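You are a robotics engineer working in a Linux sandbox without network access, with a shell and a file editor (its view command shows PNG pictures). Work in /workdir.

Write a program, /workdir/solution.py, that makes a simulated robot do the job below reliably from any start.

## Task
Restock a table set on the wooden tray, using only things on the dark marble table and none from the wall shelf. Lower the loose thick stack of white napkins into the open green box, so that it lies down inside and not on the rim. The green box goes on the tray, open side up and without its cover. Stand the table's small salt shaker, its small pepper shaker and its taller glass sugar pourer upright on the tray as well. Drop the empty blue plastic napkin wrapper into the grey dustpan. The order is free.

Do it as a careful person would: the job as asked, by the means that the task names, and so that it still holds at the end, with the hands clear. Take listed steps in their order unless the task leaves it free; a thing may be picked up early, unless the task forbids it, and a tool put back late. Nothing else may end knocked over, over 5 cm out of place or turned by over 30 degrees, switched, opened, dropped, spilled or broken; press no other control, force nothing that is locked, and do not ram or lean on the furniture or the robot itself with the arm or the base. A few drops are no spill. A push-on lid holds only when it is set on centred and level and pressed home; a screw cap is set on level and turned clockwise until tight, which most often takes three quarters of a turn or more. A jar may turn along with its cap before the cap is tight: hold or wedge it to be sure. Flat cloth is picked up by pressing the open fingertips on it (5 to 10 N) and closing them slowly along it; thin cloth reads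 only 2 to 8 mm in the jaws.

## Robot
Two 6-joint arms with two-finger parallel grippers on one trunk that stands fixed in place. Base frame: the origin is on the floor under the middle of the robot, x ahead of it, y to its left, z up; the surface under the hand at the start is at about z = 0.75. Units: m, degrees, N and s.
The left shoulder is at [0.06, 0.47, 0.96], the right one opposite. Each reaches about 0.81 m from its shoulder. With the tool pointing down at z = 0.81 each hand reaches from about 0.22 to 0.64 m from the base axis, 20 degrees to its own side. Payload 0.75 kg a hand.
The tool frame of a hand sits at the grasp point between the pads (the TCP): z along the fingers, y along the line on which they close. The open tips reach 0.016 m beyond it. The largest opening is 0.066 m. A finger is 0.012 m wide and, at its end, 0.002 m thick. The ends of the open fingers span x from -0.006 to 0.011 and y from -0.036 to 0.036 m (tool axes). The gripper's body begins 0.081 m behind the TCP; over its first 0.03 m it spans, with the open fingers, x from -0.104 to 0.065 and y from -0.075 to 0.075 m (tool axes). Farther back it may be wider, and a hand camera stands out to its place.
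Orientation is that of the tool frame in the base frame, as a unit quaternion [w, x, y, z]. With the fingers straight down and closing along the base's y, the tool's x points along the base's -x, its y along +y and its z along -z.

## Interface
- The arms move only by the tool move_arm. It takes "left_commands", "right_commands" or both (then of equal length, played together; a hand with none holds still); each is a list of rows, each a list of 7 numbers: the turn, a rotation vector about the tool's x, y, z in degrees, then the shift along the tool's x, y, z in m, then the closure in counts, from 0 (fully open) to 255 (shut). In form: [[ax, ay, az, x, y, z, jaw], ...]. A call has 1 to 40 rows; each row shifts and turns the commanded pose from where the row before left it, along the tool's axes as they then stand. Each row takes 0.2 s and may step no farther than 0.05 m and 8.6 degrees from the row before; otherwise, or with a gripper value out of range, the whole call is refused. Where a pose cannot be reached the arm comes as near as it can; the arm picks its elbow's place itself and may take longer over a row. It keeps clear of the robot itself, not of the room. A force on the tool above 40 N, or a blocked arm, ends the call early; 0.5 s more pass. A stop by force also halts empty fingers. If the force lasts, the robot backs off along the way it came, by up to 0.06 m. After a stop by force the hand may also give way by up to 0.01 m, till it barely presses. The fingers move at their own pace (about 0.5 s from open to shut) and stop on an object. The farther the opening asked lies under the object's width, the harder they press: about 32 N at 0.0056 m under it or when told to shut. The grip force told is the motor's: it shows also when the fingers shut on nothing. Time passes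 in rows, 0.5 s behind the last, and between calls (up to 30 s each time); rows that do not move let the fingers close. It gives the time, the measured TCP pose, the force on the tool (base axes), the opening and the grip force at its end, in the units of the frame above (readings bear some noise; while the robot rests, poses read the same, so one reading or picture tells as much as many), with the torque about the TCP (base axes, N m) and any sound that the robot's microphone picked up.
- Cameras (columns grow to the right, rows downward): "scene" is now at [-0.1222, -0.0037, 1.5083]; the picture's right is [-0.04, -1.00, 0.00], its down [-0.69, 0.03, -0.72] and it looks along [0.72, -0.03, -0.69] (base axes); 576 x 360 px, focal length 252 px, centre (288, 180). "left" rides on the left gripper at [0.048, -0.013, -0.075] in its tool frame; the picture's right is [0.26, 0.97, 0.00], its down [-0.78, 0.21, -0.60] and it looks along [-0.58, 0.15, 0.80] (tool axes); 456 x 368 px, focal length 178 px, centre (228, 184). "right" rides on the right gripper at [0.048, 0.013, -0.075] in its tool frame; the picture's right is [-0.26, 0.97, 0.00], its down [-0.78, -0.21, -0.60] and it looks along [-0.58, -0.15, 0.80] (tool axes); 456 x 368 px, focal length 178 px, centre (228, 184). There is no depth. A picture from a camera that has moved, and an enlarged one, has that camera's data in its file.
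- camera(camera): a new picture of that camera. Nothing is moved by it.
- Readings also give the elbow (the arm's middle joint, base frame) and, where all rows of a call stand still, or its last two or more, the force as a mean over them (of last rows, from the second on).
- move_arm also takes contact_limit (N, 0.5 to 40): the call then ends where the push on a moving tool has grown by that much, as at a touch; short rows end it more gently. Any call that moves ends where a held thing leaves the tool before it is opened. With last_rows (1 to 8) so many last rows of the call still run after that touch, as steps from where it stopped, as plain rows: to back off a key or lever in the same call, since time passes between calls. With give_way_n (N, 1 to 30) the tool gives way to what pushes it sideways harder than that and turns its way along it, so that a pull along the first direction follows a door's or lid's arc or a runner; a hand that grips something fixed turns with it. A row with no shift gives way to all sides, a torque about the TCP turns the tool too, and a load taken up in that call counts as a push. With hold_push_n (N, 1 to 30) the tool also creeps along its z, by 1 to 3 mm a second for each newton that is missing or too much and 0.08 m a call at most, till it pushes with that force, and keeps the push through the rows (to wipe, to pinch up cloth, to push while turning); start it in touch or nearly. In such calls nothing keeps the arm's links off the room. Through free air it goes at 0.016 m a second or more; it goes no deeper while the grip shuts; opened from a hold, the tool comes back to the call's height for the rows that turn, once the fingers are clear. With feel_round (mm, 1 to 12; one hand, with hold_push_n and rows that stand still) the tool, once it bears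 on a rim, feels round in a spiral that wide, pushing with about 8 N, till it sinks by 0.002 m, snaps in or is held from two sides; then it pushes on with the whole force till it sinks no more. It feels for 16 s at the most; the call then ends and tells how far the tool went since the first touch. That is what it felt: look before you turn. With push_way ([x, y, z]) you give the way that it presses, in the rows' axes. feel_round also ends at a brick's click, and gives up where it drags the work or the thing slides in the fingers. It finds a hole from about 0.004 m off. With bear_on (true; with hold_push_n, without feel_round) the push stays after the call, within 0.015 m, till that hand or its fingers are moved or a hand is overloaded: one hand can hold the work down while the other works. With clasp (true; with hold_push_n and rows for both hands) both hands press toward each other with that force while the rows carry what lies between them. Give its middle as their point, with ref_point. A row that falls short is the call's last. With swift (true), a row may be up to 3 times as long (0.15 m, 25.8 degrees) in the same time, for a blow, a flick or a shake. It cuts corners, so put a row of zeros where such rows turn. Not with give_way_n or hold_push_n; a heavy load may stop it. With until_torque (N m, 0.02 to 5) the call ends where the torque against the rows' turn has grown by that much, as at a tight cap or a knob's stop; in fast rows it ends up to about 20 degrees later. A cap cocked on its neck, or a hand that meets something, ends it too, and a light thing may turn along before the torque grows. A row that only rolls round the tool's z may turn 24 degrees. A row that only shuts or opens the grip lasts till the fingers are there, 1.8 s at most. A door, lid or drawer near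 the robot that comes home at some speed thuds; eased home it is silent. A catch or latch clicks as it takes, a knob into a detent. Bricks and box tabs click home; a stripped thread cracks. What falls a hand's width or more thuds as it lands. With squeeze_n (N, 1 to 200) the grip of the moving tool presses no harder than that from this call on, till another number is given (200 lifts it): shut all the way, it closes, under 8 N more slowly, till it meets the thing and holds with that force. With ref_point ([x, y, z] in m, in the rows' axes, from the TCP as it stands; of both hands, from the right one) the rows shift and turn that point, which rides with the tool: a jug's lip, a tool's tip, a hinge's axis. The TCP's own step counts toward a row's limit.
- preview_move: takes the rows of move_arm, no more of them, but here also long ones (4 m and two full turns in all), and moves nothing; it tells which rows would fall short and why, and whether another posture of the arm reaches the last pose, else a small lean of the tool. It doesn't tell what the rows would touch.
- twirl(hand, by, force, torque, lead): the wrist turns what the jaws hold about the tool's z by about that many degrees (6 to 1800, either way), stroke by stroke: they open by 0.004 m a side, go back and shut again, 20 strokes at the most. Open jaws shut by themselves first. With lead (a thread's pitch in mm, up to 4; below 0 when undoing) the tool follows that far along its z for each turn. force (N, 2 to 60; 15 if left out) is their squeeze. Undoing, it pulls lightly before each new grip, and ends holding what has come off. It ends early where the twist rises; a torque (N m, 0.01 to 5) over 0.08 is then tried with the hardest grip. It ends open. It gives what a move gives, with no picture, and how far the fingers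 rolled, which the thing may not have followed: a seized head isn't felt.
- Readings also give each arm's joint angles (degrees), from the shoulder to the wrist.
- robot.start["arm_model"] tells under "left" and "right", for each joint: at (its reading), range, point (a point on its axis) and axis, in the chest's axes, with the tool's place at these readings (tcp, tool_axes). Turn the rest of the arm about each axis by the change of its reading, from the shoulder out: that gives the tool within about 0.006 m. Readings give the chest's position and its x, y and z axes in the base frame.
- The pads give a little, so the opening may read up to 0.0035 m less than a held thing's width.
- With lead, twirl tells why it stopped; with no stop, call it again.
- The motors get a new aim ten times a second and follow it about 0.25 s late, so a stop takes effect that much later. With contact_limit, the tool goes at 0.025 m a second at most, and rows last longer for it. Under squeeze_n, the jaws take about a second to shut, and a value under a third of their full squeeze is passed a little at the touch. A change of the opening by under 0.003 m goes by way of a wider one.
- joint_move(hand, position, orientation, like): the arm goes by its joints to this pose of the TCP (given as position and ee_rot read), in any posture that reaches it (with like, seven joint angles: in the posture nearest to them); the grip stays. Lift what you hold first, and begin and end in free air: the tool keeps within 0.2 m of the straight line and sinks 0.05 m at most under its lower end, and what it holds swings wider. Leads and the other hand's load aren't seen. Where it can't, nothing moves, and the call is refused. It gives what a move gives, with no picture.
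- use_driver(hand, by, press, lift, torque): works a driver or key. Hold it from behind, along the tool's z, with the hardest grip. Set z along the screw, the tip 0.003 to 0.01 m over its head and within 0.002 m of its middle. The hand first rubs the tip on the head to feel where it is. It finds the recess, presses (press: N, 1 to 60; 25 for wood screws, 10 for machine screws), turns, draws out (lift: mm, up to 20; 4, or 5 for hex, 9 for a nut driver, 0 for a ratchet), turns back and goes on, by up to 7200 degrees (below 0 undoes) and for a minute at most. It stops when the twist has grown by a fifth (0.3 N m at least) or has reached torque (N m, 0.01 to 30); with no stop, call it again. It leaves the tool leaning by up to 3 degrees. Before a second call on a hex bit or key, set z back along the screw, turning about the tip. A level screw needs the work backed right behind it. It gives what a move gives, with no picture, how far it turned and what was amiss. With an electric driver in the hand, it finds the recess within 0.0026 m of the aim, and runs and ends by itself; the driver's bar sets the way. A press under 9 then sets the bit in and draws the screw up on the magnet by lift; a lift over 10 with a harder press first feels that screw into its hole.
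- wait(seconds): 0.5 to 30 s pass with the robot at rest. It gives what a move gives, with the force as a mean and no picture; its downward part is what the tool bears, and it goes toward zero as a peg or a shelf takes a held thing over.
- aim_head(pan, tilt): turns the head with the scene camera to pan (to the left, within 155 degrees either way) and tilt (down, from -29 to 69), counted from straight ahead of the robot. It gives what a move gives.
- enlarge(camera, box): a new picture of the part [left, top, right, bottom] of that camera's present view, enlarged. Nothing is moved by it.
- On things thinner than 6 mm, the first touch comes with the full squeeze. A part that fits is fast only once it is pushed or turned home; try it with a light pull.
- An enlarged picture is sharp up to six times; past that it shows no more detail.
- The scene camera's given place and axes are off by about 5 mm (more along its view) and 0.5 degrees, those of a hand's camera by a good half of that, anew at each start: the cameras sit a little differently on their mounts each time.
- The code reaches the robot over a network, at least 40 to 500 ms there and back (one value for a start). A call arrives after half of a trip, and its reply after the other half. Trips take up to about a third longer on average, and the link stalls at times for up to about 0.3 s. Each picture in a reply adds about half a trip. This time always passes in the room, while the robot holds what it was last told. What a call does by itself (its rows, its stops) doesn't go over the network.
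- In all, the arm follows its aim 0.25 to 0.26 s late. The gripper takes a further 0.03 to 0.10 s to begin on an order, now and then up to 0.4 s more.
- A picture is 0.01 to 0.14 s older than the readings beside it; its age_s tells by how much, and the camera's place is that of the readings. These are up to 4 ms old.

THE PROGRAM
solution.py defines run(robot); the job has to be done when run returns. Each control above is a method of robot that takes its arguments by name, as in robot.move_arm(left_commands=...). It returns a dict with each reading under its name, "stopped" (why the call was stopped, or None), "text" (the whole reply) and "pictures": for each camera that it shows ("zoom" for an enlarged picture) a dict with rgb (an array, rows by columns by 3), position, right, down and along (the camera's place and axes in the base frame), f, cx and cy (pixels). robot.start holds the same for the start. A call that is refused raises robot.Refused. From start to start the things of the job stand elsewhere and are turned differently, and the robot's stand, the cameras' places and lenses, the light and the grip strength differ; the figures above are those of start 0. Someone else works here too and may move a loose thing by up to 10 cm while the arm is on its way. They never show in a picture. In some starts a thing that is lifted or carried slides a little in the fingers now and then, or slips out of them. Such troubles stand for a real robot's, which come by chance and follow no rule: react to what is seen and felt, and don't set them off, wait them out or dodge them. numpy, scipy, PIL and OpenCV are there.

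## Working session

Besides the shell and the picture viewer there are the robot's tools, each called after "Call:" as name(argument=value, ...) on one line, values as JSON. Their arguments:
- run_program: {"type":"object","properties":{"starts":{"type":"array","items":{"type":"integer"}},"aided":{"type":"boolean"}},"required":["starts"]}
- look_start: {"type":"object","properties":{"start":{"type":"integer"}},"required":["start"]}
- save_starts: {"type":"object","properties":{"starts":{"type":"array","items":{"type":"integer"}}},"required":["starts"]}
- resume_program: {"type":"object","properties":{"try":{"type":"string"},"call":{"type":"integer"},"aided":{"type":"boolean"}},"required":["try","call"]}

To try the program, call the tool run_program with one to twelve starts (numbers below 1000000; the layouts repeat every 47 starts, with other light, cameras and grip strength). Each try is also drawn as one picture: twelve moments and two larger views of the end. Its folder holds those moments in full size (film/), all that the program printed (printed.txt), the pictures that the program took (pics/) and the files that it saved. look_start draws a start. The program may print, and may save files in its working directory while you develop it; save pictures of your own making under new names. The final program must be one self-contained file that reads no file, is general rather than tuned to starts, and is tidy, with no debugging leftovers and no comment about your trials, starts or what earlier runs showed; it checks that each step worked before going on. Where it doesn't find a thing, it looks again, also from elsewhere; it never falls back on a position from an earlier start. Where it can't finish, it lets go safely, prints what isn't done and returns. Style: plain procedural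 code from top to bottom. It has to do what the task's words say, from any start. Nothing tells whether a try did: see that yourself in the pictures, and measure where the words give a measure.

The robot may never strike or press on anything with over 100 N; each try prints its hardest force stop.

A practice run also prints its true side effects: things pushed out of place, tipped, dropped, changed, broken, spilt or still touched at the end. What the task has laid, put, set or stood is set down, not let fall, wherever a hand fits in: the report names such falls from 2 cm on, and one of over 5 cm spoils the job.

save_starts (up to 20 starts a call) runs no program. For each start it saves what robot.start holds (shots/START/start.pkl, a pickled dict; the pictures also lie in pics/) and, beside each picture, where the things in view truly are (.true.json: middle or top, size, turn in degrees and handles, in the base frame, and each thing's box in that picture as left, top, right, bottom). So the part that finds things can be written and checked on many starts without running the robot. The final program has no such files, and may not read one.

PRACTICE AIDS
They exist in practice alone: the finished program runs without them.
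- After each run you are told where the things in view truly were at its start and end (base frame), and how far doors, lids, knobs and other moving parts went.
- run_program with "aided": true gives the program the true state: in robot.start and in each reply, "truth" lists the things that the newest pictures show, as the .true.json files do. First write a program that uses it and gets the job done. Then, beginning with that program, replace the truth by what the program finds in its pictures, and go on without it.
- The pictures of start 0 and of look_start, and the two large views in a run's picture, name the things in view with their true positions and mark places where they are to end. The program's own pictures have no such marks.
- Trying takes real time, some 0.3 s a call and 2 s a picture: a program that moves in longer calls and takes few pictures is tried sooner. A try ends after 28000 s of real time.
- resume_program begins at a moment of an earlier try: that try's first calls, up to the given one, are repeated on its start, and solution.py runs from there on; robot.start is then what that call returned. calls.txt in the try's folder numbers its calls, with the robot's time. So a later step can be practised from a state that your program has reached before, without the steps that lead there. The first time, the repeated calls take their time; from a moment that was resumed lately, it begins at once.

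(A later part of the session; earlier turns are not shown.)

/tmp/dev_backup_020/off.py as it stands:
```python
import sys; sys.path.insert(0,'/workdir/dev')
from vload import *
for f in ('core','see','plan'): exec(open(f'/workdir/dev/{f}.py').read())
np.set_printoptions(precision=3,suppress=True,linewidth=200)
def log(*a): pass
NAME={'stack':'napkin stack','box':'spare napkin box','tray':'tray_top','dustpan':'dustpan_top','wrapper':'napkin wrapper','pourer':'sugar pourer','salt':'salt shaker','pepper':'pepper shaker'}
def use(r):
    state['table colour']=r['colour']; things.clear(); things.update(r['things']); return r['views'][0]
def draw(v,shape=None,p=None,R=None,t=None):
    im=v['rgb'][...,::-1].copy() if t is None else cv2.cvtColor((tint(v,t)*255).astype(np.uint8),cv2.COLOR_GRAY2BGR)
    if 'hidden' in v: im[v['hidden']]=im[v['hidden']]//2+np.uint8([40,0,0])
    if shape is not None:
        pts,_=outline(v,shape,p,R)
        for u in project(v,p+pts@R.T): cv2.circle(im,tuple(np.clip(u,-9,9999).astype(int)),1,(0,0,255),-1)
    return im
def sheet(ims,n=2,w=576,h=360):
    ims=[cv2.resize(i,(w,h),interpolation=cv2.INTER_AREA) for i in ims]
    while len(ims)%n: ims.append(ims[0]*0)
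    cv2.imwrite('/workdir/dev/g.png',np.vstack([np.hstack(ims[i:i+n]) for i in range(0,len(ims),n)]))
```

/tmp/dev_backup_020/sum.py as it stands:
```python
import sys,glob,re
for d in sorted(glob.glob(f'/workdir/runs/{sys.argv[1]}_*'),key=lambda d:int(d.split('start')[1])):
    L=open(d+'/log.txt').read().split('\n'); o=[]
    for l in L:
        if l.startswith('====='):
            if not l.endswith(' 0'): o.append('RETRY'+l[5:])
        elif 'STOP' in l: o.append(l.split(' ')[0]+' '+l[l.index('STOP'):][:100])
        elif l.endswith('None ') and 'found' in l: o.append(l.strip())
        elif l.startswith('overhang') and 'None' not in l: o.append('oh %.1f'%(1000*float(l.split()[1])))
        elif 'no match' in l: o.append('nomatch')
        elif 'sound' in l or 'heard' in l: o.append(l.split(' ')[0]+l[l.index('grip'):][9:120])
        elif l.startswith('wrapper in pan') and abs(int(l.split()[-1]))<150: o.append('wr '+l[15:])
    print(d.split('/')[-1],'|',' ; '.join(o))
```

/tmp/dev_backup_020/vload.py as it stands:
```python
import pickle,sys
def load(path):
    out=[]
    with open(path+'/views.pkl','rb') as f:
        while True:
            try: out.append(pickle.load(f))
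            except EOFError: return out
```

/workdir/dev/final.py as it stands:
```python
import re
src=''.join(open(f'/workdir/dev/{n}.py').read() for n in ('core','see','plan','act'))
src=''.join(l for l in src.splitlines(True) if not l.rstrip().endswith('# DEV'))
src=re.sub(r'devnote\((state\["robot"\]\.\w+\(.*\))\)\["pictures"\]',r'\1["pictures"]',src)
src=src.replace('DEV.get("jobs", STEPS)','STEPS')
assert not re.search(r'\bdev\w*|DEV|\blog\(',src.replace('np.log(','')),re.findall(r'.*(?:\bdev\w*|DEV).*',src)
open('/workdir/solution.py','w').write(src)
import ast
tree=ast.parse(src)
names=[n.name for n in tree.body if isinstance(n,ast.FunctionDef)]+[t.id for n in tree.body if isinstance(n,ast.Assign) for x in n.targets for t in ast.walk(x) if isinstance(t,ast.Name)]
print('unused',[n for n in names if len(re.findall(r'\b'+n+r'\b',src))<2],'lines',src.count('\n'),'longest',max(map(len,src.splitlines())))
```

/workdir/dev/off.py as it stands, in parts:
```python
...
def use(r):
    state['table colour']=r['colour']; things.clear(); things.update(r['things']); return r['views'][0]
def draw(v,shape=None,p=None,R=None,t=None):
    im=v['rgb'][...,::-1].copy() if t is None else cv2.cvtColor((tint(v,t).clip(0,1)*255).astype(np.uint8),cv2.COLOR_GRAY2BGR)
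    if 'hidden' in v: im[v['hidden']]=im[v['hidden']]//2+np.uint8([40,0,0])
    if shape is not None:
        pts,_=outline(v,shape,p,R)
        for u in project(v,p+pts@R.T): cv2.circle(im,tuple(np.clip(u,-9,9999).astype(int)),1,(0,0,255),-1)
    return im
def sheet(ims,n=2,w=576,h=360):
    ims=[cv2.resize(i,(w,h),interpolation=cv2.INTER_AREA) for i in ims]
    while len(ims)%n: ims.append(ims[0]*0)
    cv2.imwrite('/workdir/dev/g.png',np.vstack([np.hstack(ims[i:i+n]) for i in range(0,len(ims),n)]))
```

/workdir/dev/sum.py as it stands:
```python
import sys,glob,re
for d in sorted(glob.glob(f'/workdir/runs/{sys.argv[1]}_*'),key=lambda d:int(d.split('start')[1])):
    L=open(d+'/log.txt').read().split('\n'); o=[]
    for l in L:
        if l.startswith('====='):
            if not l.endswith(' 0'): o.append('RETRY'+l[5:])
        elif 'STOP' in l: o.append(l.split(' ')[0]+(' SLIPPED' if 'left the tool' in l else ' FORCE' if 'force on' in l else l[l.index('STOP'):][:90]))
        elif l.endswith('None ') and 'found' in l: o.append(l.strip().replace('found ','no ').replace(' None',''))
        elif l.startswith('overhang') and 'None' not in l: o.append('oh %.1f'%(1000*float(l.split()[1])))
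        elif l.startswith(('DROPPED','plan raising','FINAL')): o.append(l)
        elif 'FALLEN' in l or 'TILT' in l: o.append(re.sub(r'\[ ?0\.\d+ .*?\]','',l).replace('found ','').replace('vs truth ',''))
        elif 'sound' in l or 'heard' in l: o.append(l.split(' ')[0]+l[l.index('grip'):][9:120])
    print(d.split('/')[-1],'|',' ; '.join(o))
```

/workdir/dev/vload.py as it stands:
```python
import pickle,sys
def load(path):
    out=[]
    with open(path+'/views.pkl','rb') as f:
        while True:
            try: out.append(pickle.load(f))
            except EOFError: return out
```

Call:
run_program(starts=[27,11,0,38,40,4,42,9,15,19,1,30], aided=true)

```text
start 27: the program ran to its end; ended at 361 s after 202 calls; force stops 0; side effects: none; picture: runs/049_start27/film.png
truly, at the start (base frame, m): napkin stack middle [0.42, 0.23, 0.767]; spare napkin box top [0.339, 0.097, 0.753], turned -1.0 degrees; spare napkin box middle [0.339, 0.097, 0.78], turned -1.0 degrees; tray top [0.643, -0.093, 0.759], turned 94.0 degrees; salt shaker middle [0.298, -0.094, 0.794], turned -61.0 degrees; pepper shaker middle [0.314, -0.265, 0.794], turned -61.0 degrees; sugar pourer middle [0.428, -0.298, 0.817], turned 85.0 degrees; napkin wrapper middle [0.583, 0.471, 0.763]; dustpan top [0.65, 0.24, 0.755], turned 0.0 degrees; wooden tray middle [0.643, -0.093, 0.781], turned 94.0 degrees; dustpan middle [0.612, 0.24, 0.782], turned 0.0 degrees
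truly, at the end (base frame, m): napkin stack middle [0.597, -0.018, 0.778]; spare napkin box top [0.595, -0.016, 0.762], turned -86.0 degrees; spare napkin box middle [0.595, -0.016, 0.789], turned -86.0 degrees; tray top [0.643, -0.093, 0.759], turned 94.0 degrees; salt shaker middle [0.628, -0.132, 0.803], turned -148.0 degrees; pepper shaker middle [0.59, -0.21, 0.803], turned -104.0 degrees; sugar pourer middle [0.694, -0.205, 0.826], turned 8.0 degrees; napkin wrapper middle [0.659, 0.231, 0.768]; dustpan top [0.65, 0.24, 0.755], turned 0.0 degrees
All done.

start 11: the program ran to its end; ended at 282 s after 201 calls; force stops 0; side effects: none; picture: runs/049_start11/film.png
truly, at the start (base frame, m): napkin stack middle [0.42, 0.23, 0.767]; spare napkin box top [0.352, 0.018, 0.753], turned 54.0 degrees; spare napkin box middle [0.352, 0.018, 0.78], turned 54.0 degrees; tray top [0.632, -0.106, 0.759], turned 100.0 degrees; salt shaker middle [0.28, -0.117, 0.794], turned 180.0 degrees; pepper shaker middle [0.367, -0.169, 0.794], turned -127.0 degrees; sugar pourer middle [0.326, -0.279, 0.817], turned 125.0 degrees; napkin wrapper middle [0.583, 0.471, 0.763]; dustpan top [0.65, 0.24, 0.755], turned 0.0 degrees; wooden tray middle [0.632, -0.106, 0.781], turned 100.0 degrees; dustpan middle [0.612, 0.24, 0.782], turned 0.0 degrees
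truly, at the end (base frame, m): napkin stack middle [0.587, -0.025, 0.778]; spare napkin box top [0.591, -0.023, 0.762], turned 98.0 degrees; spare napkin box middle [0.591, -0.023, 0.789], turned 98.0 degrees; tray top [0.632, -0.106, 0.759], turned 100.0 degrees; salt shaker middle [0.575, -0.136, 0.803], turned -161.0 degrees; pepper shaker middle [0.593, -0.229, 0.803], turned 153.0 degrees; sugar pourer middle [0.682, -0.216, 0.826], turned 38.0 degrees; napkin wrapper middle [0.646, 0.231, 0.77]; dustpan top [0.65, 0.24, 0.755], turned 0.0 degrees
All done.

start 0: the program ran to its end; ended at 317 s after 192 calls; force stops 0; side effects: none; picture: runs/049_start0/film.png
truly, at the start (base frame, m): napkin stack middle [0.42, 0.23, 0.767]; spare napkin box top [0.347, -0.019, 0.753], turned -45.0 degrees; spare napkin box middle [0.347, -0.019, 0.78], turned -45.0 degrees; tray top [0.618, -0.134, 0.759], turned 90.0 degrees; salt shaker middle [0.397, -0.159, 0.794], turned -64.0 degrees; pepper shaker middle [0.29, -0.282, 0.794], turned 42.0 degrees; sugar pourer middle [0.457, -0.476, 0.817], turned 107.0 degrees; napkin wrapper middle [0.583, 0.471, 0.763]; dustpan top [0.65, 0.24, 0.755], turned 0.0 degrees; dustpan middle [0.612, 0.24, 0.782], turned 0.0 degrees
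truly, at the end (base frame, m): napkin stack middle [0.611, -0.065, 0.778]; spare napkin box top [0.611, -0.07, 0.762], turned -150.0 degrees; spare napkin box middle [0.611, -0.07, 0.789], turned -150.0 degrees; tray top [0.618, -0.134, 0.759], turned 90.0 degrees; salt shaker middle [0.627, -0.17, 0.803], turned -170.0 degrees; pepper shaker middle [0.56, -0.227, 0.803], turned 88.0 degrees; sugar pourer middle [0.685, -0.245, 0.826], turned 69.0 degrees; napkin wrapper middle [0.664, 0.23, 0.77]; dustpan top [0.65, 0.24, 0.755], turned 0.0 degrees
All done.

start 38: the program ran to its end; ended at 273 s after 198 calls; force stops 0; side effects: none; picture: runs/049_start38/film.png
truly, at the start (base frame, m): napkin stack middle [0.42, 0.23, 0.767]; spare napkin box top [0.341, 0.054, 0.753], turned -64.0 degrees; spare napkin box middle [0.341, 0.054, 0.78], turned -64.0 degrees; tray top [0.616, -0.081, 0.759], turned 90.0 degrees; salt shaker middle [0.291, -0.131, 0.794], turned 113.0 degrees; pepper shaker middle [0.398, -0.29, 0.794], turned 173.0 degrees; sugar pourer middle [0.451, -0.443, 0.817], turned -88.0 degrees; napkin wrapper middle [0.583, 0.471, 0.763]; dustpan top [0.65, 0.24, 0.755], turned 0.0 degrees; wooden tray middle [0.616, -0.081, 0.781], turned 90.0 degrees
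truly, at the end (base frame, m): napkin stack middle [0.577, -0.01, 0.778]; spare napkin box top [0.574, -0.007, 0.762], turned -92.0 degrees; spare napkin box middle [0.574, -0.007, 0.789], turned -92.0 degrees; tray top [0.616, -0.081, 0.759], turned 90.0 degrees; salt shaker middle [0.595, -0.118, 0.803], turned 0.0 degrees; pepper shaker middle [0.555, -0.194, 0.803], turned -96.0 degrees; sugar pourer middle [0.661, -0.197, 0.826], turned -98.0 degrees; napkin wrapper middle [0.661, 0.232, 0.767]; dustpan top [0.65, 0.24, 0.755], turned 0.0 degrees
All done.

start 40: the program ran to its end; ended at 328 s after 188 calls; force stops 0; side effects: none; picture: runs/049_start40/film.png
truly, at the start (base frame, m): napkin stack middle [0.42, 0.23, 0.767]; spare napkin box top [0.309, 0.041, 0.753], turned 20.0 degrees; spare napkin box middle [0.309, 0.041, 0.78], turned 20.0 degrees; tray top [0.61, -0.09, 0.759], turned -90.0 degrees; salt shaker middle [0.32, -0.22, 0.794], turned 172.0 degrees; pepper shaker middle [0.393, -0.228, 0.794], turned 138.0 degrees; sugar pourer middle [0.403, -0.416, 0.817], turned -77.0 degrees; napkin wrapper middle [0.583, 0.471, 0.763]; dustpan top [0.65, 0.24, 0.755], turned 0.0 degrees; wooden tray middle [0.61, -0.09, 0.781], turned -90.0 degrees; dustpan middle [0.612, 0.24, 0.782], turned 0.0 degrees
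truly, at the end (base frame, m): napkin stack middle [0.571, -0.014, 0.778]; spare napkin box top [0.569, -0.011, 0.762], turned -92.0 degrees; spare napkin box middle [0.569, -0.011, 0.789], turned -92.0 degrees; tray top [0.61, -0.09, 0.759], turned -90.0 degrees; salt shaker middle [0.613, -0.125, 0.803], turned 174.0 degrees; pepper shaker middle [0.55, -0.199, 0.803], turned 177.0 degrees; sugar pourer middle [0.667, -0.199, 0.826], turned -151.0 degrees; napkin wrapper middle [0.665, 0.237, 0.768]; dustpan top [0.65, 0.24, 0.755], turned 0.0 degrees
All done.

start 4: the program ran to its end; ended at 304 s after 197 calls; force stops 0; side effects: none; picture: runs/049_start4/film.png
truly, at the start (base frame, m): napkin stack middle [0.42, 0.23, 0.767]; spare napkin box top [0.319, 0.069, 0.753], turned 117.0 degrees; spare napkin box middle [0.319, 0.069, 0.78], turned 117.0 degrees; tray top [0.612, -0.156, 0.759], turned 94.0 degrees; salt shaker middle [0.273, -0.155, 0.794], turned 58.0 degrees; pepper shaker middle [0.331, -0.26, 0.794], turned 9.0 degrees; sugar pourer middle [0.369, -0.347, 0.817], turned -110.0 degrees; napkin wrapper middle [0.583, 0.471, 0.763]; dustpan top [0.65, 0.24, 0.755], turned 0.0 degrees; dustpan middle [0.612, 0.24, 0.782], turned 0.0 degrees
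truly, at the end (base frame, m): napkin stack middle [0.564, -0.073, 0.778]; spare napkin box top [0.562, -0.07, 0.762], turned 93.0 degrees; spare napkin box middle [0.562, -0.07, 0.789], turned 93.0 degrees; tray top [0.612, -0.156, 0.759], turned 94.0 degrees; salt shaker middle [0.645, -0.268, 0.803], turned 96.0 degrees; pepper shaker middle [0.556, -0.256, 0.803], turned -35.0 degrees; sugar pourer middle [0.632, -0.178, 0.826], turned 166.0 degrees; napkin wrapper middle [0.668, 0.233, 0.773]; dustpan top [0.65, 0.24, 0.755], turned 0.0 degrees
All done.

start 42: the program ran to its end; ended at 297 s after 189 calls; force stops 0; side effects: none; picture: runs/049_start42/film.png
truly, at the start (base frame, m): napkin stack middle [0.37, 0.28, 0.767]; spare napkin box top [0.303, 0.05, 0.753], turned 63.0 degrees; spare napkin box middle [0.303, 0.05, 0.78], turned 63.0 degrees; tray top [0.571, -0.036, 0.759], turned -94.0 degrees; salt shaker middle [0.264, -0.114, 0.794], turned -104.0 degrees; pepper shaker middle [0.263, -0.2, 0.794], turned -143.0 degrees; sugar pourer middle [0.277, -0.361, 0.817], turned -115.0 degrees; napkin wrapper middle [0.533, 0.521, 0.763]; dustpan top [0.6, 0.29, 0.755], turned 0.0 degrees; wooden tray middle [0.571, -0.036, 0.781], turned -94.0 degrees; dustpan middle [0.562, 0.29, 0.782], turned 0.0 degrees; standing paper napkin middle [0.599, -0.39, 0.84], its own corners [[0.598, -0.358, 0.79], [0.603, -0.422, 0.79], [0.605, -0.432, 0.888], [0.592, -0.348, 0.888]], 8% lying open
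truly, at the end (base frame, m): napkin stack middle [0.555, 0.045, 0.778]; spare napkin box top [0.554, 0.043, 0.762], turned 86.0 degrees; spare napkin box middle [0.554, 0.043, 0.789], turned 86.0 degrees; salt shaker middle [0.511, -0.049, 0.803], turned 180.0 degrees; pepper shaker middle [0.503, -0.142, 0.803], turned -114.0 degrees; sugar pourer middle [0.627, -0.158, 0.826], turned 156.0 degrees; napkin wrapper middle [0.608, 0.284, 0.767]; dustpan top [0.6, 0.29, 0.755], turned 0.0 degrees
All done.

start 9: the program ran to its end; ended at 346 s after 190 calls; force stops 0; side effects: none; picture: runs/049_start9/film.png
truly, at the start (base frame, m): napkin stack middle [0.42, 0.23, 0.767]; spare napkin box top [0.328, 0.048, 0.753], turned 122.0 degrees; spare napkin box middle [0.328, 0.048, 0.78], turned 122.0 degrees; tray top [0.61, -0.09, 0.759], turned -90.0 degrees; salt shaker middle [0.361, -0.134, 0.794], turned -19.0 degrees; pepper shaker middle [0.31, -0.214, 0.794], turned 40.0 degrees; sugar pourer middle [0.397, -0.409, 0.817], turned 13.0 degrees; napkin wrapper middle [0.583, 0.471, 0.763]; dustpan top [0.65, 0.24, 0.755], turned 0.0 degrees; wooden tray middle [0.61, -0.09, 0.781], turned -90.0 degrees; standing paper napkin middle [0.649, -0.44, 0.84], its own corners [[0.648, -0.408, 0.79], [0.653, -0.472, 0.79], [0.655, -0.482, 0.888], [0.642, -0.398, 0.888]], 8% lying open; full napkin box middle [0.65, -0.44, 0.785], turned -82.0 degrees; dustpan middle [0.612, 0.24, 0.782], turned 0.0 degrees
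truly, at the end (base frame, m): napkin stack middle [0.568, 0.001, 0.778]; spare napkin box top [0.568, 0.004, 0.762], turned 89.0 degrees; spare napkin box middle [0.568, 0.004, 0.789], turned 89.0 degrees; tray top [0.61, -0.09, 0.759], turned -90.0 degrees; salt shaker middle [0.592, -0.125, 0.803], turned 11.0 degrees; pepper shaker middle [0.548, -0.201, 0.803], turned 68.0 degrees; sugar pourer middle [0.651, -0.203, 0.826], turned -63.0 degrees; napkin wrapper middle [0.658, 0.23, 0.772]; dustpan top [0.65, 0.24, 0.755], turned 0.0 degrees
All done.

start 15: the program ran to its end; ended at 347 s after 221 calls; force stops 0; side effects: none; picture: runs/049_start15/film.png
truly, at the start (base frame, m): napkin stack middle [0.42, 0.23, 0.767]; spare napkin box top [0.311, 0.001, 0.753], turned 83.0 degrees; spare napkin box middle [0.311, 0.001, 0.78], turned 83.0 degrees; tray top [0.61, -0.09, 0.759], turned -90.0 degrees; salt shaker middle [0.363, -0.133, 0.794], turned 110.0 degrees; pepper shaker middle [0.379, -0.323, 0.794], turned 98.0 degrees; sugar pourer middle [0.46, -0.43, 0.817], turned -32.0 degrees; napkin wrapper middle [0.583, 0.471, 0.763]; dustpan top [0.609, 0.244, 0.755], turned -174.0 degrees; wooden tray middle [0.61, -0.09, 0.781], turned -90.0 degrees; dustpan middle [0.647, 0.248, 0.782], turned -174.0 degrees
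truly, at the end (base frame, m): napkin stack middle [0.587, -0.013, 0.778]; spare napkin box top [0.585, -0.01, 0.762], turned 0.0 degrees; spare napkin box middle [0.585, -0.01, 0.789], turned 0.0 degrees; tray top [0.61, -0.09, 0.759], turned -90.0 degrees; salt shaker middle [0.615, -0.126, 0.803], turned 0.0 degrees; pepper shaker middle [0.549, -0.201, 0.803], turned 167.0 degrees; sugar pourer middle [0.671, -0.201, 0.826], turned -104.0 degrees; napkin wrapper middle [0.605, 0.235, 0.769]; dustpan top [0.609, 0.244, 0.755], turned -174.0 degrees
All done.

start 19: the program ran to its end; ended at 376 s after 196 calls; force stops 0; side effects: none; picture: runs/049_start19/film.png
truly, at the start (base frame, m): napkin stack middle [0.42, 0.23, 0.767]; spare napkin box top [0.37, -0.02, 0.753], turned -27.0 degrees; spare napkin box middle [0.37, -0.02, 0.78], turned -27.0 degrees; tray top [0.636, -0.095, 0.759], turned 88.0 degrees; salt shaker middle [0.285, -0.168, 0.794], turned 85.0 degrees; pepper shaker middle [0.444, -0.37, 0.794], turned -25.0 degrees; sugar pourer middle [0.36, -0.374, 0.817], turned -3.0 degrees; napkin wrapper middle [0.583, 0.471, 0.763]; dustpan top [0.632, 0.256, 0.755], turned -3.0 degrees; wooden tray middle [0.636, -0.095, 0.781], turned 88.0 degrees; dustpan middle [0.594, 0.258, 0.782], turned -3.0 degrees
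truly, at the end (base frame, m): napkin stack middle [0.596, -0.022, 0.778]; spare napkin box top [0.599, -0.02, 0.762], turned -5.0 degrees; spare napkin box middle [0.599, -0.02, 0.789], turned -5.0 degrees; tray top [0.636, -0.095, 0.759], turned 88.0 degrees; salt shaker middle [0.617, -0.133, 0.803], turned -12.0 degrees; pepper shaker middle [0.571, -0.206, 0.803], turned -44.0 degrees; sugar pourer middle [0.678, -0.213, 0.826], turned 48.0 degrees; napkin wrapper middle [0.645, 0.257, 0.77]; dustpan top [0.632, 0.256, 0.755], turned -3.0 degrees
All done.

start 1: the program ran to its end; ended at 312 s after 192 calls; force stops 0; side effects: none; picture: runs/049_start1/film.png
truly, at the start (base frame, m): napkin stack middle [0.42, 0.23, 0.767]; spare napkin box top [0.305, 0.08, 0.753], turned 111.0 degrees; spare napkin box middle [0.305, 0.08, 0.78], turned 111.0 degrees; tray top [0.628, -0.083, 0.759], turned -99.0 degrees; salt shaker middle [0.327, -0.101, 0.794], turned -36.0 degrees; pepper shaker middle [0.387, -0.238, 0.794], turned -163.0 degrees; sugar pourer middle [0.466, -0.389, 0.817], turned -18.0 degrees; napkin wrapper middle [0.583, 0.471, 0.763]; dustpan top [0.68, 0.265, 0.755], turned 0.0 degrees
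truly, at the end (base frame, m): napkin stack middle [0.614, -0.036, 0.778]; spare napkin box top [0.614, -0.036, 0.762], turned 68.0 degrees; spare napkin box middle [0.614, -0.036, 0.789], turned 68.0 degrees; salt shaker middle [0.624, -0.142, 0.803], turned -30.0 degrees; pepper shaker middle [0.552, -0.187, 0.803], turned -154.0 degrees; sugar pourer middle [0.679, -0.203, 0.826], turned -95.0 degrees; napkin wrapper middle [0.696, 0.261, 0.766]; dustpan top [0.68, 0.265, 0.755], turned 0.0 degrees
All done.

start 30: the program ran to its end; ended at 296 s after 201 calls; force stops 0; side effects: none; picture: runs/049_start30/film.png
truly, at the start (base frame, m): napkin stack middle [0.42, 0.23, 0.767]; spare napkin box top [0.399, -0.012, 0.753], turned 100.0 degrees; spare napkin box middle [0.399, -0.012, 0.78], turned 100.0 degrees; tray top [0.644, -0.106, 0.759], turned 87.0 degrees; salt shaker middle [0.294, -0.165, 0.794], turned -40.0 degrees; pepper shaker middle [0.409, -0.122, 0.794], turned 25.0 degrees; sugar pourer middle [0.454, -0.358, 0.817], turned -20.0 degrees; napkin wrapper middle [0.583, 0.471, 0.763]; dustpan top [0.649, 0.257, 0.755], turned 4.0 degrees
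truly, at the end (base frame, m): napkin stack middle [0.606, -0.03, 0.778]; spare napkin box middle [0.605, -0.027, 0.789], turned 86.0 degrees; tray top [0.644, -0.106, 0.759], turned 87.0 degrees; salt shaker middle [0.626, -0.144, 0.803], turned -138.0 degrees; pepper shaker middle [0.579, -0.217, 0.803], turned -8.0 degrees; sugar pourer middle [0.685, -0.225, 0.826], turned -89.0 degrees; napkin wrapper middle [0.664, 0.246, 0.768]; dustpan top [0.649, 0.257, 0.755], turned 4.0 degrees
All done.
```

```bash
cd /workdir; python3 dev/sum.py 049; cat dev/ends.py
```

```text
049_start0 | oh -9.1 ; FINAL ; oh -8.1
049_start1 | oh -6.4 ; FINAL ; oh -7.7
049_start4 | oh -7.5 ; FINAL ; oh -6.2
049_start9 | oh -7.0 ; FINAL ; oh -4.3
049_start11 | [92] no pepper hand ; oh -7.0 ; FINAL ; oh -6.5
049_start15 | [97] SLIPPED ; [101] no pepper hand ; RETRY pepper 1 ; oh -7.0 ; FINAL ; oh -3.8
049_start19 | [118] no stack head ; [131] no box head ; [131] no box hand ; [133] no box head ; oh -9.8 ; [161] no box head ; [166] no box head ; FINAL ; oh -4.3
049_start27 | oh -5.6 ; FINAL ; oh -6.4
049_start30 | [89] no pepper hand ; oh -5.6 ; FINAL ; oh -4.0
049_start38 | oh -7.5 ; FINAL ; oh -3.5
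049_start40 | oh -6.5 ; FINAL ; oh -4.7
049_start42 | oh -7.5 ; FINAL ; oh -6.6
exec(open('/workdir/dev/off.py').read())
import glob
ims=[]
for d in sorted(glob.glob(f'runs/{sys.argv[1]}*/views.pkl'),key=lambda d:int(d.split('start')[1][:-10])):
    r=load(d[:-10])[-1]; v=use(r); im=draw(v); c=project(v,(r['things']['tray']['p']+r['things']['dustpan']['p'])/2+[0,-.02,.03]).astype(int)
    im=im[max(c[1]-65,0):c[1]+65,max(c[0]-180,0):c[0]+180].copy(); cv2.putText(im,d.split('/')[1],(2,12),0,.4,(0,255,255),1); ims.append(im)
sheet(ims,3,480,173)
```

```bash
cd /workdir; awk '/===== stack/,/===== box/' runs/049_start19/log.txt | grep -v locate | cut -c1-170 | head -70; sed -n '/===== pepper 0/,/===== stack/p' runs/049_start15/log.txt | grep -v locate | cut -c1-200 | head -40; python3 - <<'E'
exec(open('/workdir/dev/off.py').read())
rs=load('runs/049_start19'); ims=[]
for r in rs:
    if r['n'] in (118,131,133,161,166) and r['tag'].startswith('spot'):
        v=use(r); im=draw(v); cv2.putText(im,f"{r['n']} {r['tag']}",(2,20),0,.7,(0,255,255)); ims.append(im)
sheet(ims[:9],3,480,300)
E
```

```text
===== stack 0
[113] found stack head [0.419 0.231 0.75 ] 7 s=0.92 vs truth [-1.  1.]
[114] t=244.2 r p=[ 0.2162 -0.4872  1.0595] err=[-3.8  2.8 -0.5] rot=2.1 F=[9. 0. 7.] open=0.066 grip=0.1 
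plan stack 6.2 [ 90.    6.6 -26.3]
[116] t=250.7 l p=[0.3581 0.2219 0.8384] err=[-0.2  1.5  0. ] rot=0.3 F=[-0. -1.  5.] open=0.0605 grip=0.0 
[118] found stack head None 
[118] found stack hand [0.417 0.23  0.75 ] 7 s=0.76 vs truth [-3. -0.]
[119] t=255.1 l p=[0.3577 0.2171 0.8043] err=[ 0.7 -1.8 -0.1] rot=0.4 F=[-3.  8.  7.] open=0.0605 grip=0.0 
[121] found stack head [0.419 0.231 0.75 ] 7 s=0.56 vs truth [-1.  1.]
[122] t=259.3 l p=[0.3588 0.2191 0.7912] err=[ 0.4 -0.  -0.2] rot=0.3 F=[-4.  7.  8.] open=0.0605 grip=0.1 
[123] t=261.1 l p=[0.3755 0.2214 0.7902] err=[-0.7 -0.  -1.2] rot=0.3 F=[-6.  7.  8.] open=0.0605 grip=0.1 
[124] t=263.5 l p=[0.3706 0.2207 0.7778] err=[ 1.2  0.2 -0.7] rot=0.3 F=[ 1. -2.  6.] open=0.0359 grip=0.1 
[125] t=266.2 l p=[0.3702 0.2204 0.7783] jaws F=[ 1. -1.  6.] open=0.0195 grip=31.5 
>> gripped stack-box [ 55. 250. -11.] top 0.789 box [0.37, -0.02, 0.78] -27.0 0 open 0.0195 [ 1. -1.  6.]
[127] t=269.3 l p=[0.3688 0.1711 0.7809] err=[-1.4  0.8 -1.4] rot=0.5 F=[-3.  9.  8.] open=0.0188 grip=30.9 
[129] t=276.0 l p=[0.275  0.0226 0.9145] err=[ 0.3 -0.9  4.5] rot=0.3 F=[-5. 13. -2.] open=0.0188 grip=30.3 
[131] found box head None 
[131] found box hand None 
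[133] found box head None 
>> air 0.52 open 0.0188 turn [ 0.2 -5.6 -0.2] shift [ 4.9 -1.5  1.6] c err [-3.7  0.9 -0.3]
[134] t=281.9 l p=[ 0.3302 -0.0019  0.9019] err=[-0.7  0.8 -1.1] rot=0.3 F=[-9. 18. -2.] open=0.0188 grip=30.4 
[136] found box head [ 0.369 -0.019  0.75 ] -26 s=0.71 vs truth [-1.  1.] 0.7
>> air 0.49 open 0.0188 turn [-0.6 -0.2 -0.2] shift [ 1.5 -0.6 -0. ] c err [-2.6  0.3 -1.4]
[137] t=285.0 l p=[ 0.3288 -0.0038  0.8997] err=[ 0.2 -1.3  1.8] rot=0.5 F=[-8. 17. -1.] open=0.0188 grip=29.9 
[138] t=286.2 l p=[ 0.3283 -0.0028  0.8976] err=[-0.3 -0.2 -0.3] rot=0.4 F=[ 1. -0.  4.] open=0.0188 grip=30.3 
>> over stack-box [-4.  3. 79.] top 0.899 box [0.37, -0.02, 0.78] -27.0 0 open 0.0188 [ 1. -0.  4.]
[140] t=290.5 l p=[ 0.3312 -0.0023  0.8509] err=[ 0.8  1.1 -2. ] rot=0.4 F=[-2.  2.  4.] open=0.0188 grip=30.0 
>> 0.006 0.023 stack-box [-1.  3. 32.] top 0.853 box [0.37, -0.02, 0.78] -27.0 0 open 0.0188 [-2.  2.  4.]
[142] t=292.7 l p=[ 0.3373 -0.0083  0.8508] err=[-0.3 -1.3  0.9] rot=0.4 F=[-8. 17. -0.] open=0.0188 grip=30.5 
>> -0.002 0.02 stack-box [ 3. -2. 32.] top 0.854 box [0.372, -0.022, 0.78] -27.0 0 open 0.0188 [-8. 17. -0.]
[144] t=295.6 l p=[ 0.3384 -0.0056  0.8303] err=[ 0.8  1.4 -1.6] rot=0.3 F=[ 2. -3.  6.] open=0.0188 grip=29.6 
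>> -0.002 0.002 stack-box [ 3.  2. 12.] top 0.833 box [0.373, -0.022, 0.78] -27.0 0 open 0.0188 [ 2. -3.  6.]
[146] t=298.6 l p=[ 0.342  -0.0088  0.8339] err=[ 0.2 -1.6  2.3] rot=0.2 F=[-8. 16.  2.] open=0.0362 grip=0.0 
>> opened stack-box [ -2.   4. -10.] top 0.786 box [0.374, -0.023, 0.78] -26.0 0 open 0.0362 [-8. 16.  2.]
[148] t=302.2 l p=[0.3126 0.0075 0.9081] err=[-1.8  2.1 -8.4] rot=1.0 F=[  8. -16.  -4.] open=0.0362 grip=0.1 
[150] found box head [ 0.373 -0.022  0.75 ] -26 s=0.47 vs truth [-1.  1.] 0.0
overhang -0.00981467634578645
>> check stack-box [ -2.   4. -10.] top 0.786 box [0.374, -0.023, 0.78] -26.0 0 open 0.0362 [  8. -16.  -4.]
[153] found tray head [ 0.635 -0.093  0.75 ] -2 s=0.89 vs truth [-1.  2.] 0.0
[155] found box head [ 0.373 -0.023  0.75 ] -26 s=0.47 vs truth [-1.  0.] -0.0
===== box 0
===== pepper 0
plan pepper 2.5 [10.  69.7 58.7]
[90] t=174.3 r p=[ 0.3668 -0.339   0.9248] err=[-1.8  0.1  5.8] rot=1.2 F=[12.  5. -2.] open=0.0653 grip=0.2 
   jar score pepper 0 0.69
[91] found pepper hand [ 0.372 -0.331  0.75 ] 0 s=0.69 vs truth [-7. -8.]
[92] t=177.4 r p=[ 0.3725 -0.3364  0.8657] err=[ 2.4 -1.3  0.8] rot=0.7 F=[2. 1. 6.] open=0.0653 grip=0.1 
   jar score pepper 0 0.68
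[93] found pepper hand [ 0.373 -0.327  0.75 ] 0 s=0.68 vs truth [-6. -4.]
[94] t=179.7 r p=[ 0.3728 -0.3302  0.859 ] err=[ 0.8 -0.   1.1] rot=0.2 F=[-10.  -5.   3.] open=0.0653 grip=0.0 
[95] t=181.5 r p=[ 0.3742 -0.3235  0.8205] err=[-0.1  0.5 -0. ] rot=0.4 F=[3. 0. 6.] open=0.0653 grip=0.0 
[96] t=183.6 r p=[ 0.374  -0.3221  0.8195] jaws F=[1. 0. 8.] open=0.0352 grip=30.3 
[97] t=186.6 r p=[ 0.4225 -0.2157  0.869 ] err=[-119.9  -12.8  -21.5] rot=13.7 F=[15.  8. -4.] open=0.0 grip=23.8 STOP stopped in row 11 (right hand): the held thing left the tool; the commanded pose 
[98] t=189.0 r p=[ 0.4204 -0.2164  0.8693] jaws F=[12.  8. -4.] open=0.053 grip=0.0 
[99] t=191.0 r p=[ 0.4173 -0.2231  0.9634] err=[-1.5 -0.   4.4] rot=0.4 F=[-1.  1. -7.] open=0.053 grip=0.0 
[100] found tray head [ 0.603 -0.092  0.75 ] 0 s=0.96 vs truth [-7. -2.] 0.3
   jar score pepper 0 0.21
[101] found pepper hand None 
   jar score pepper 0 0.61
[102] found pepper head [ 0.38 -0.28  0.75] 0 s=0.61 vs truth [-7. -3.]
[103] t=197.5 r p=[ 0.2155 -0.4916  1.0594] err=[-4.5 -1.6 -0.6] rot=1.6 F=[9. 0. 5.] open=0.0659 grip=0.0 
[110] found tray head [ 0.604 -0.092  0.75 ] 0 s=0.92 vs truth [-6. -2.] 0.5
[110] found dustpan head [0.601 0.243 0.75 ] -174 s=0.67 vs truth [-8. -1.] -0.0
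[110] found stack head [0.409 0.225 0.75 ] 7 s=1.00 vs truth [-11.  -5.]
[110] found box head [ 0.303 -0.004  0.75 ] -6 s=1.00 vs truth [-8. -5.] 0.7
[110] found cream box head [ 0.648 -0.444  0.75 ] 8 s=0.79 
[110] found wrapper head [0.605 0.233 0.75 ] 96 s=1.00 vs truth [-0. -2.]
   jar score pourer 0 0.62
[110] found pourer head [ 0.664 -0.203  0.759] 0 s=0.62 vs truth [-7. -2.]
   jar score salt 0 0.68
[110] found salt head [ 0.607 -0.129  0.759] 0 s=0.68 vs truth [-8. -3.]
   jar score pepper 0 0.59
[110] found pepper head [ 0.382 -0.281  0.75 ] 0 s=0.59 vs truth [-5. -4.]
===== pepper 1
plan pepper 2.4 [10.   0.4 58.7]
[111] t=206.6 r p=[ 0.3697 -0.2829  0.9155] err=[ 2.3 -1.4 -3.5] rot=0.8 F=[-9. -7. -0.] open=0.0659 grip=0.1 
   jar score pepper 0 0.71
[112] found pepper hand [ 0.378 -0.282  0.75 ] 0 s=0.71 vs truth [-9. -5.]
[113] t=209.7 r p=[ 0.373  -0.2817  0.8646] err=[ 0.3 -0.1 -0.3] rot=0.2 F=[3. 2. 6.] open=0.0659 grip=0.1 
   jar score pepper 0 0.74
[114] found pepper hand [ 0.381 -0.281  0.75 ] 0 s=0.74 vs truth [-6. -4.]
```

View /workdir/dev/g.png

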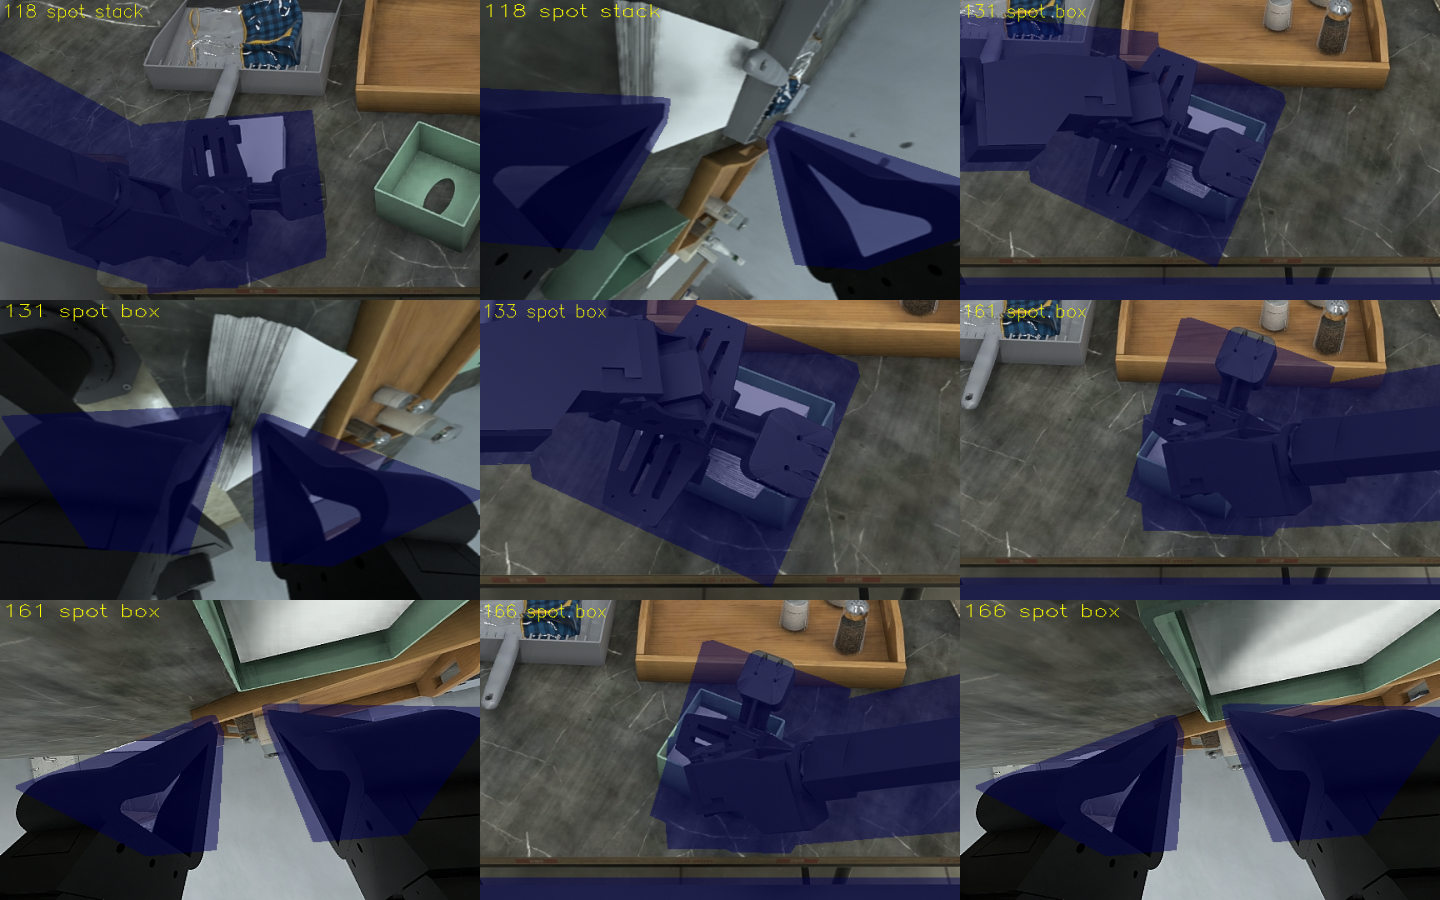

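```bash
cd /workdir; python3 dev/final.py; mkdir -p dev/v2; cp dev/{core,see,plan,act}.py dev/v2/; cp solution.py dev/solution_v2.py; ls runs | sed 's/.*start//' | sort -n | uniq | tr '\n' ' '; echo; python3 -c "print([(s,s%47) for s in range(2000,2012)])"
```

```text
unused [] lines 1648 longest 120
0 1 2 3 4 5 6 7 8 9 10 11 12 13 14 15 16 17 18 19 20 21 22 23 24 25 26 27 28 29 30 31 32 33 34 35 36 37 38 39 40 41 42 43 44 45 46 50 55 60 72 470 471 472 474 475 477 479 480 481 482 484 485 486 487 488 490 491 492 493 494 496 497 499 942 943 945 952 953 956 964 966 993 996 1002 
[(2000, 26), (2001, 27), (2002, 28), (2003, 29), (2004, 30), (2005, 31), (2006, 32), (2007, 33), (2008, 34), (2009, 35), (2010, 36), (2011, 37)]
```

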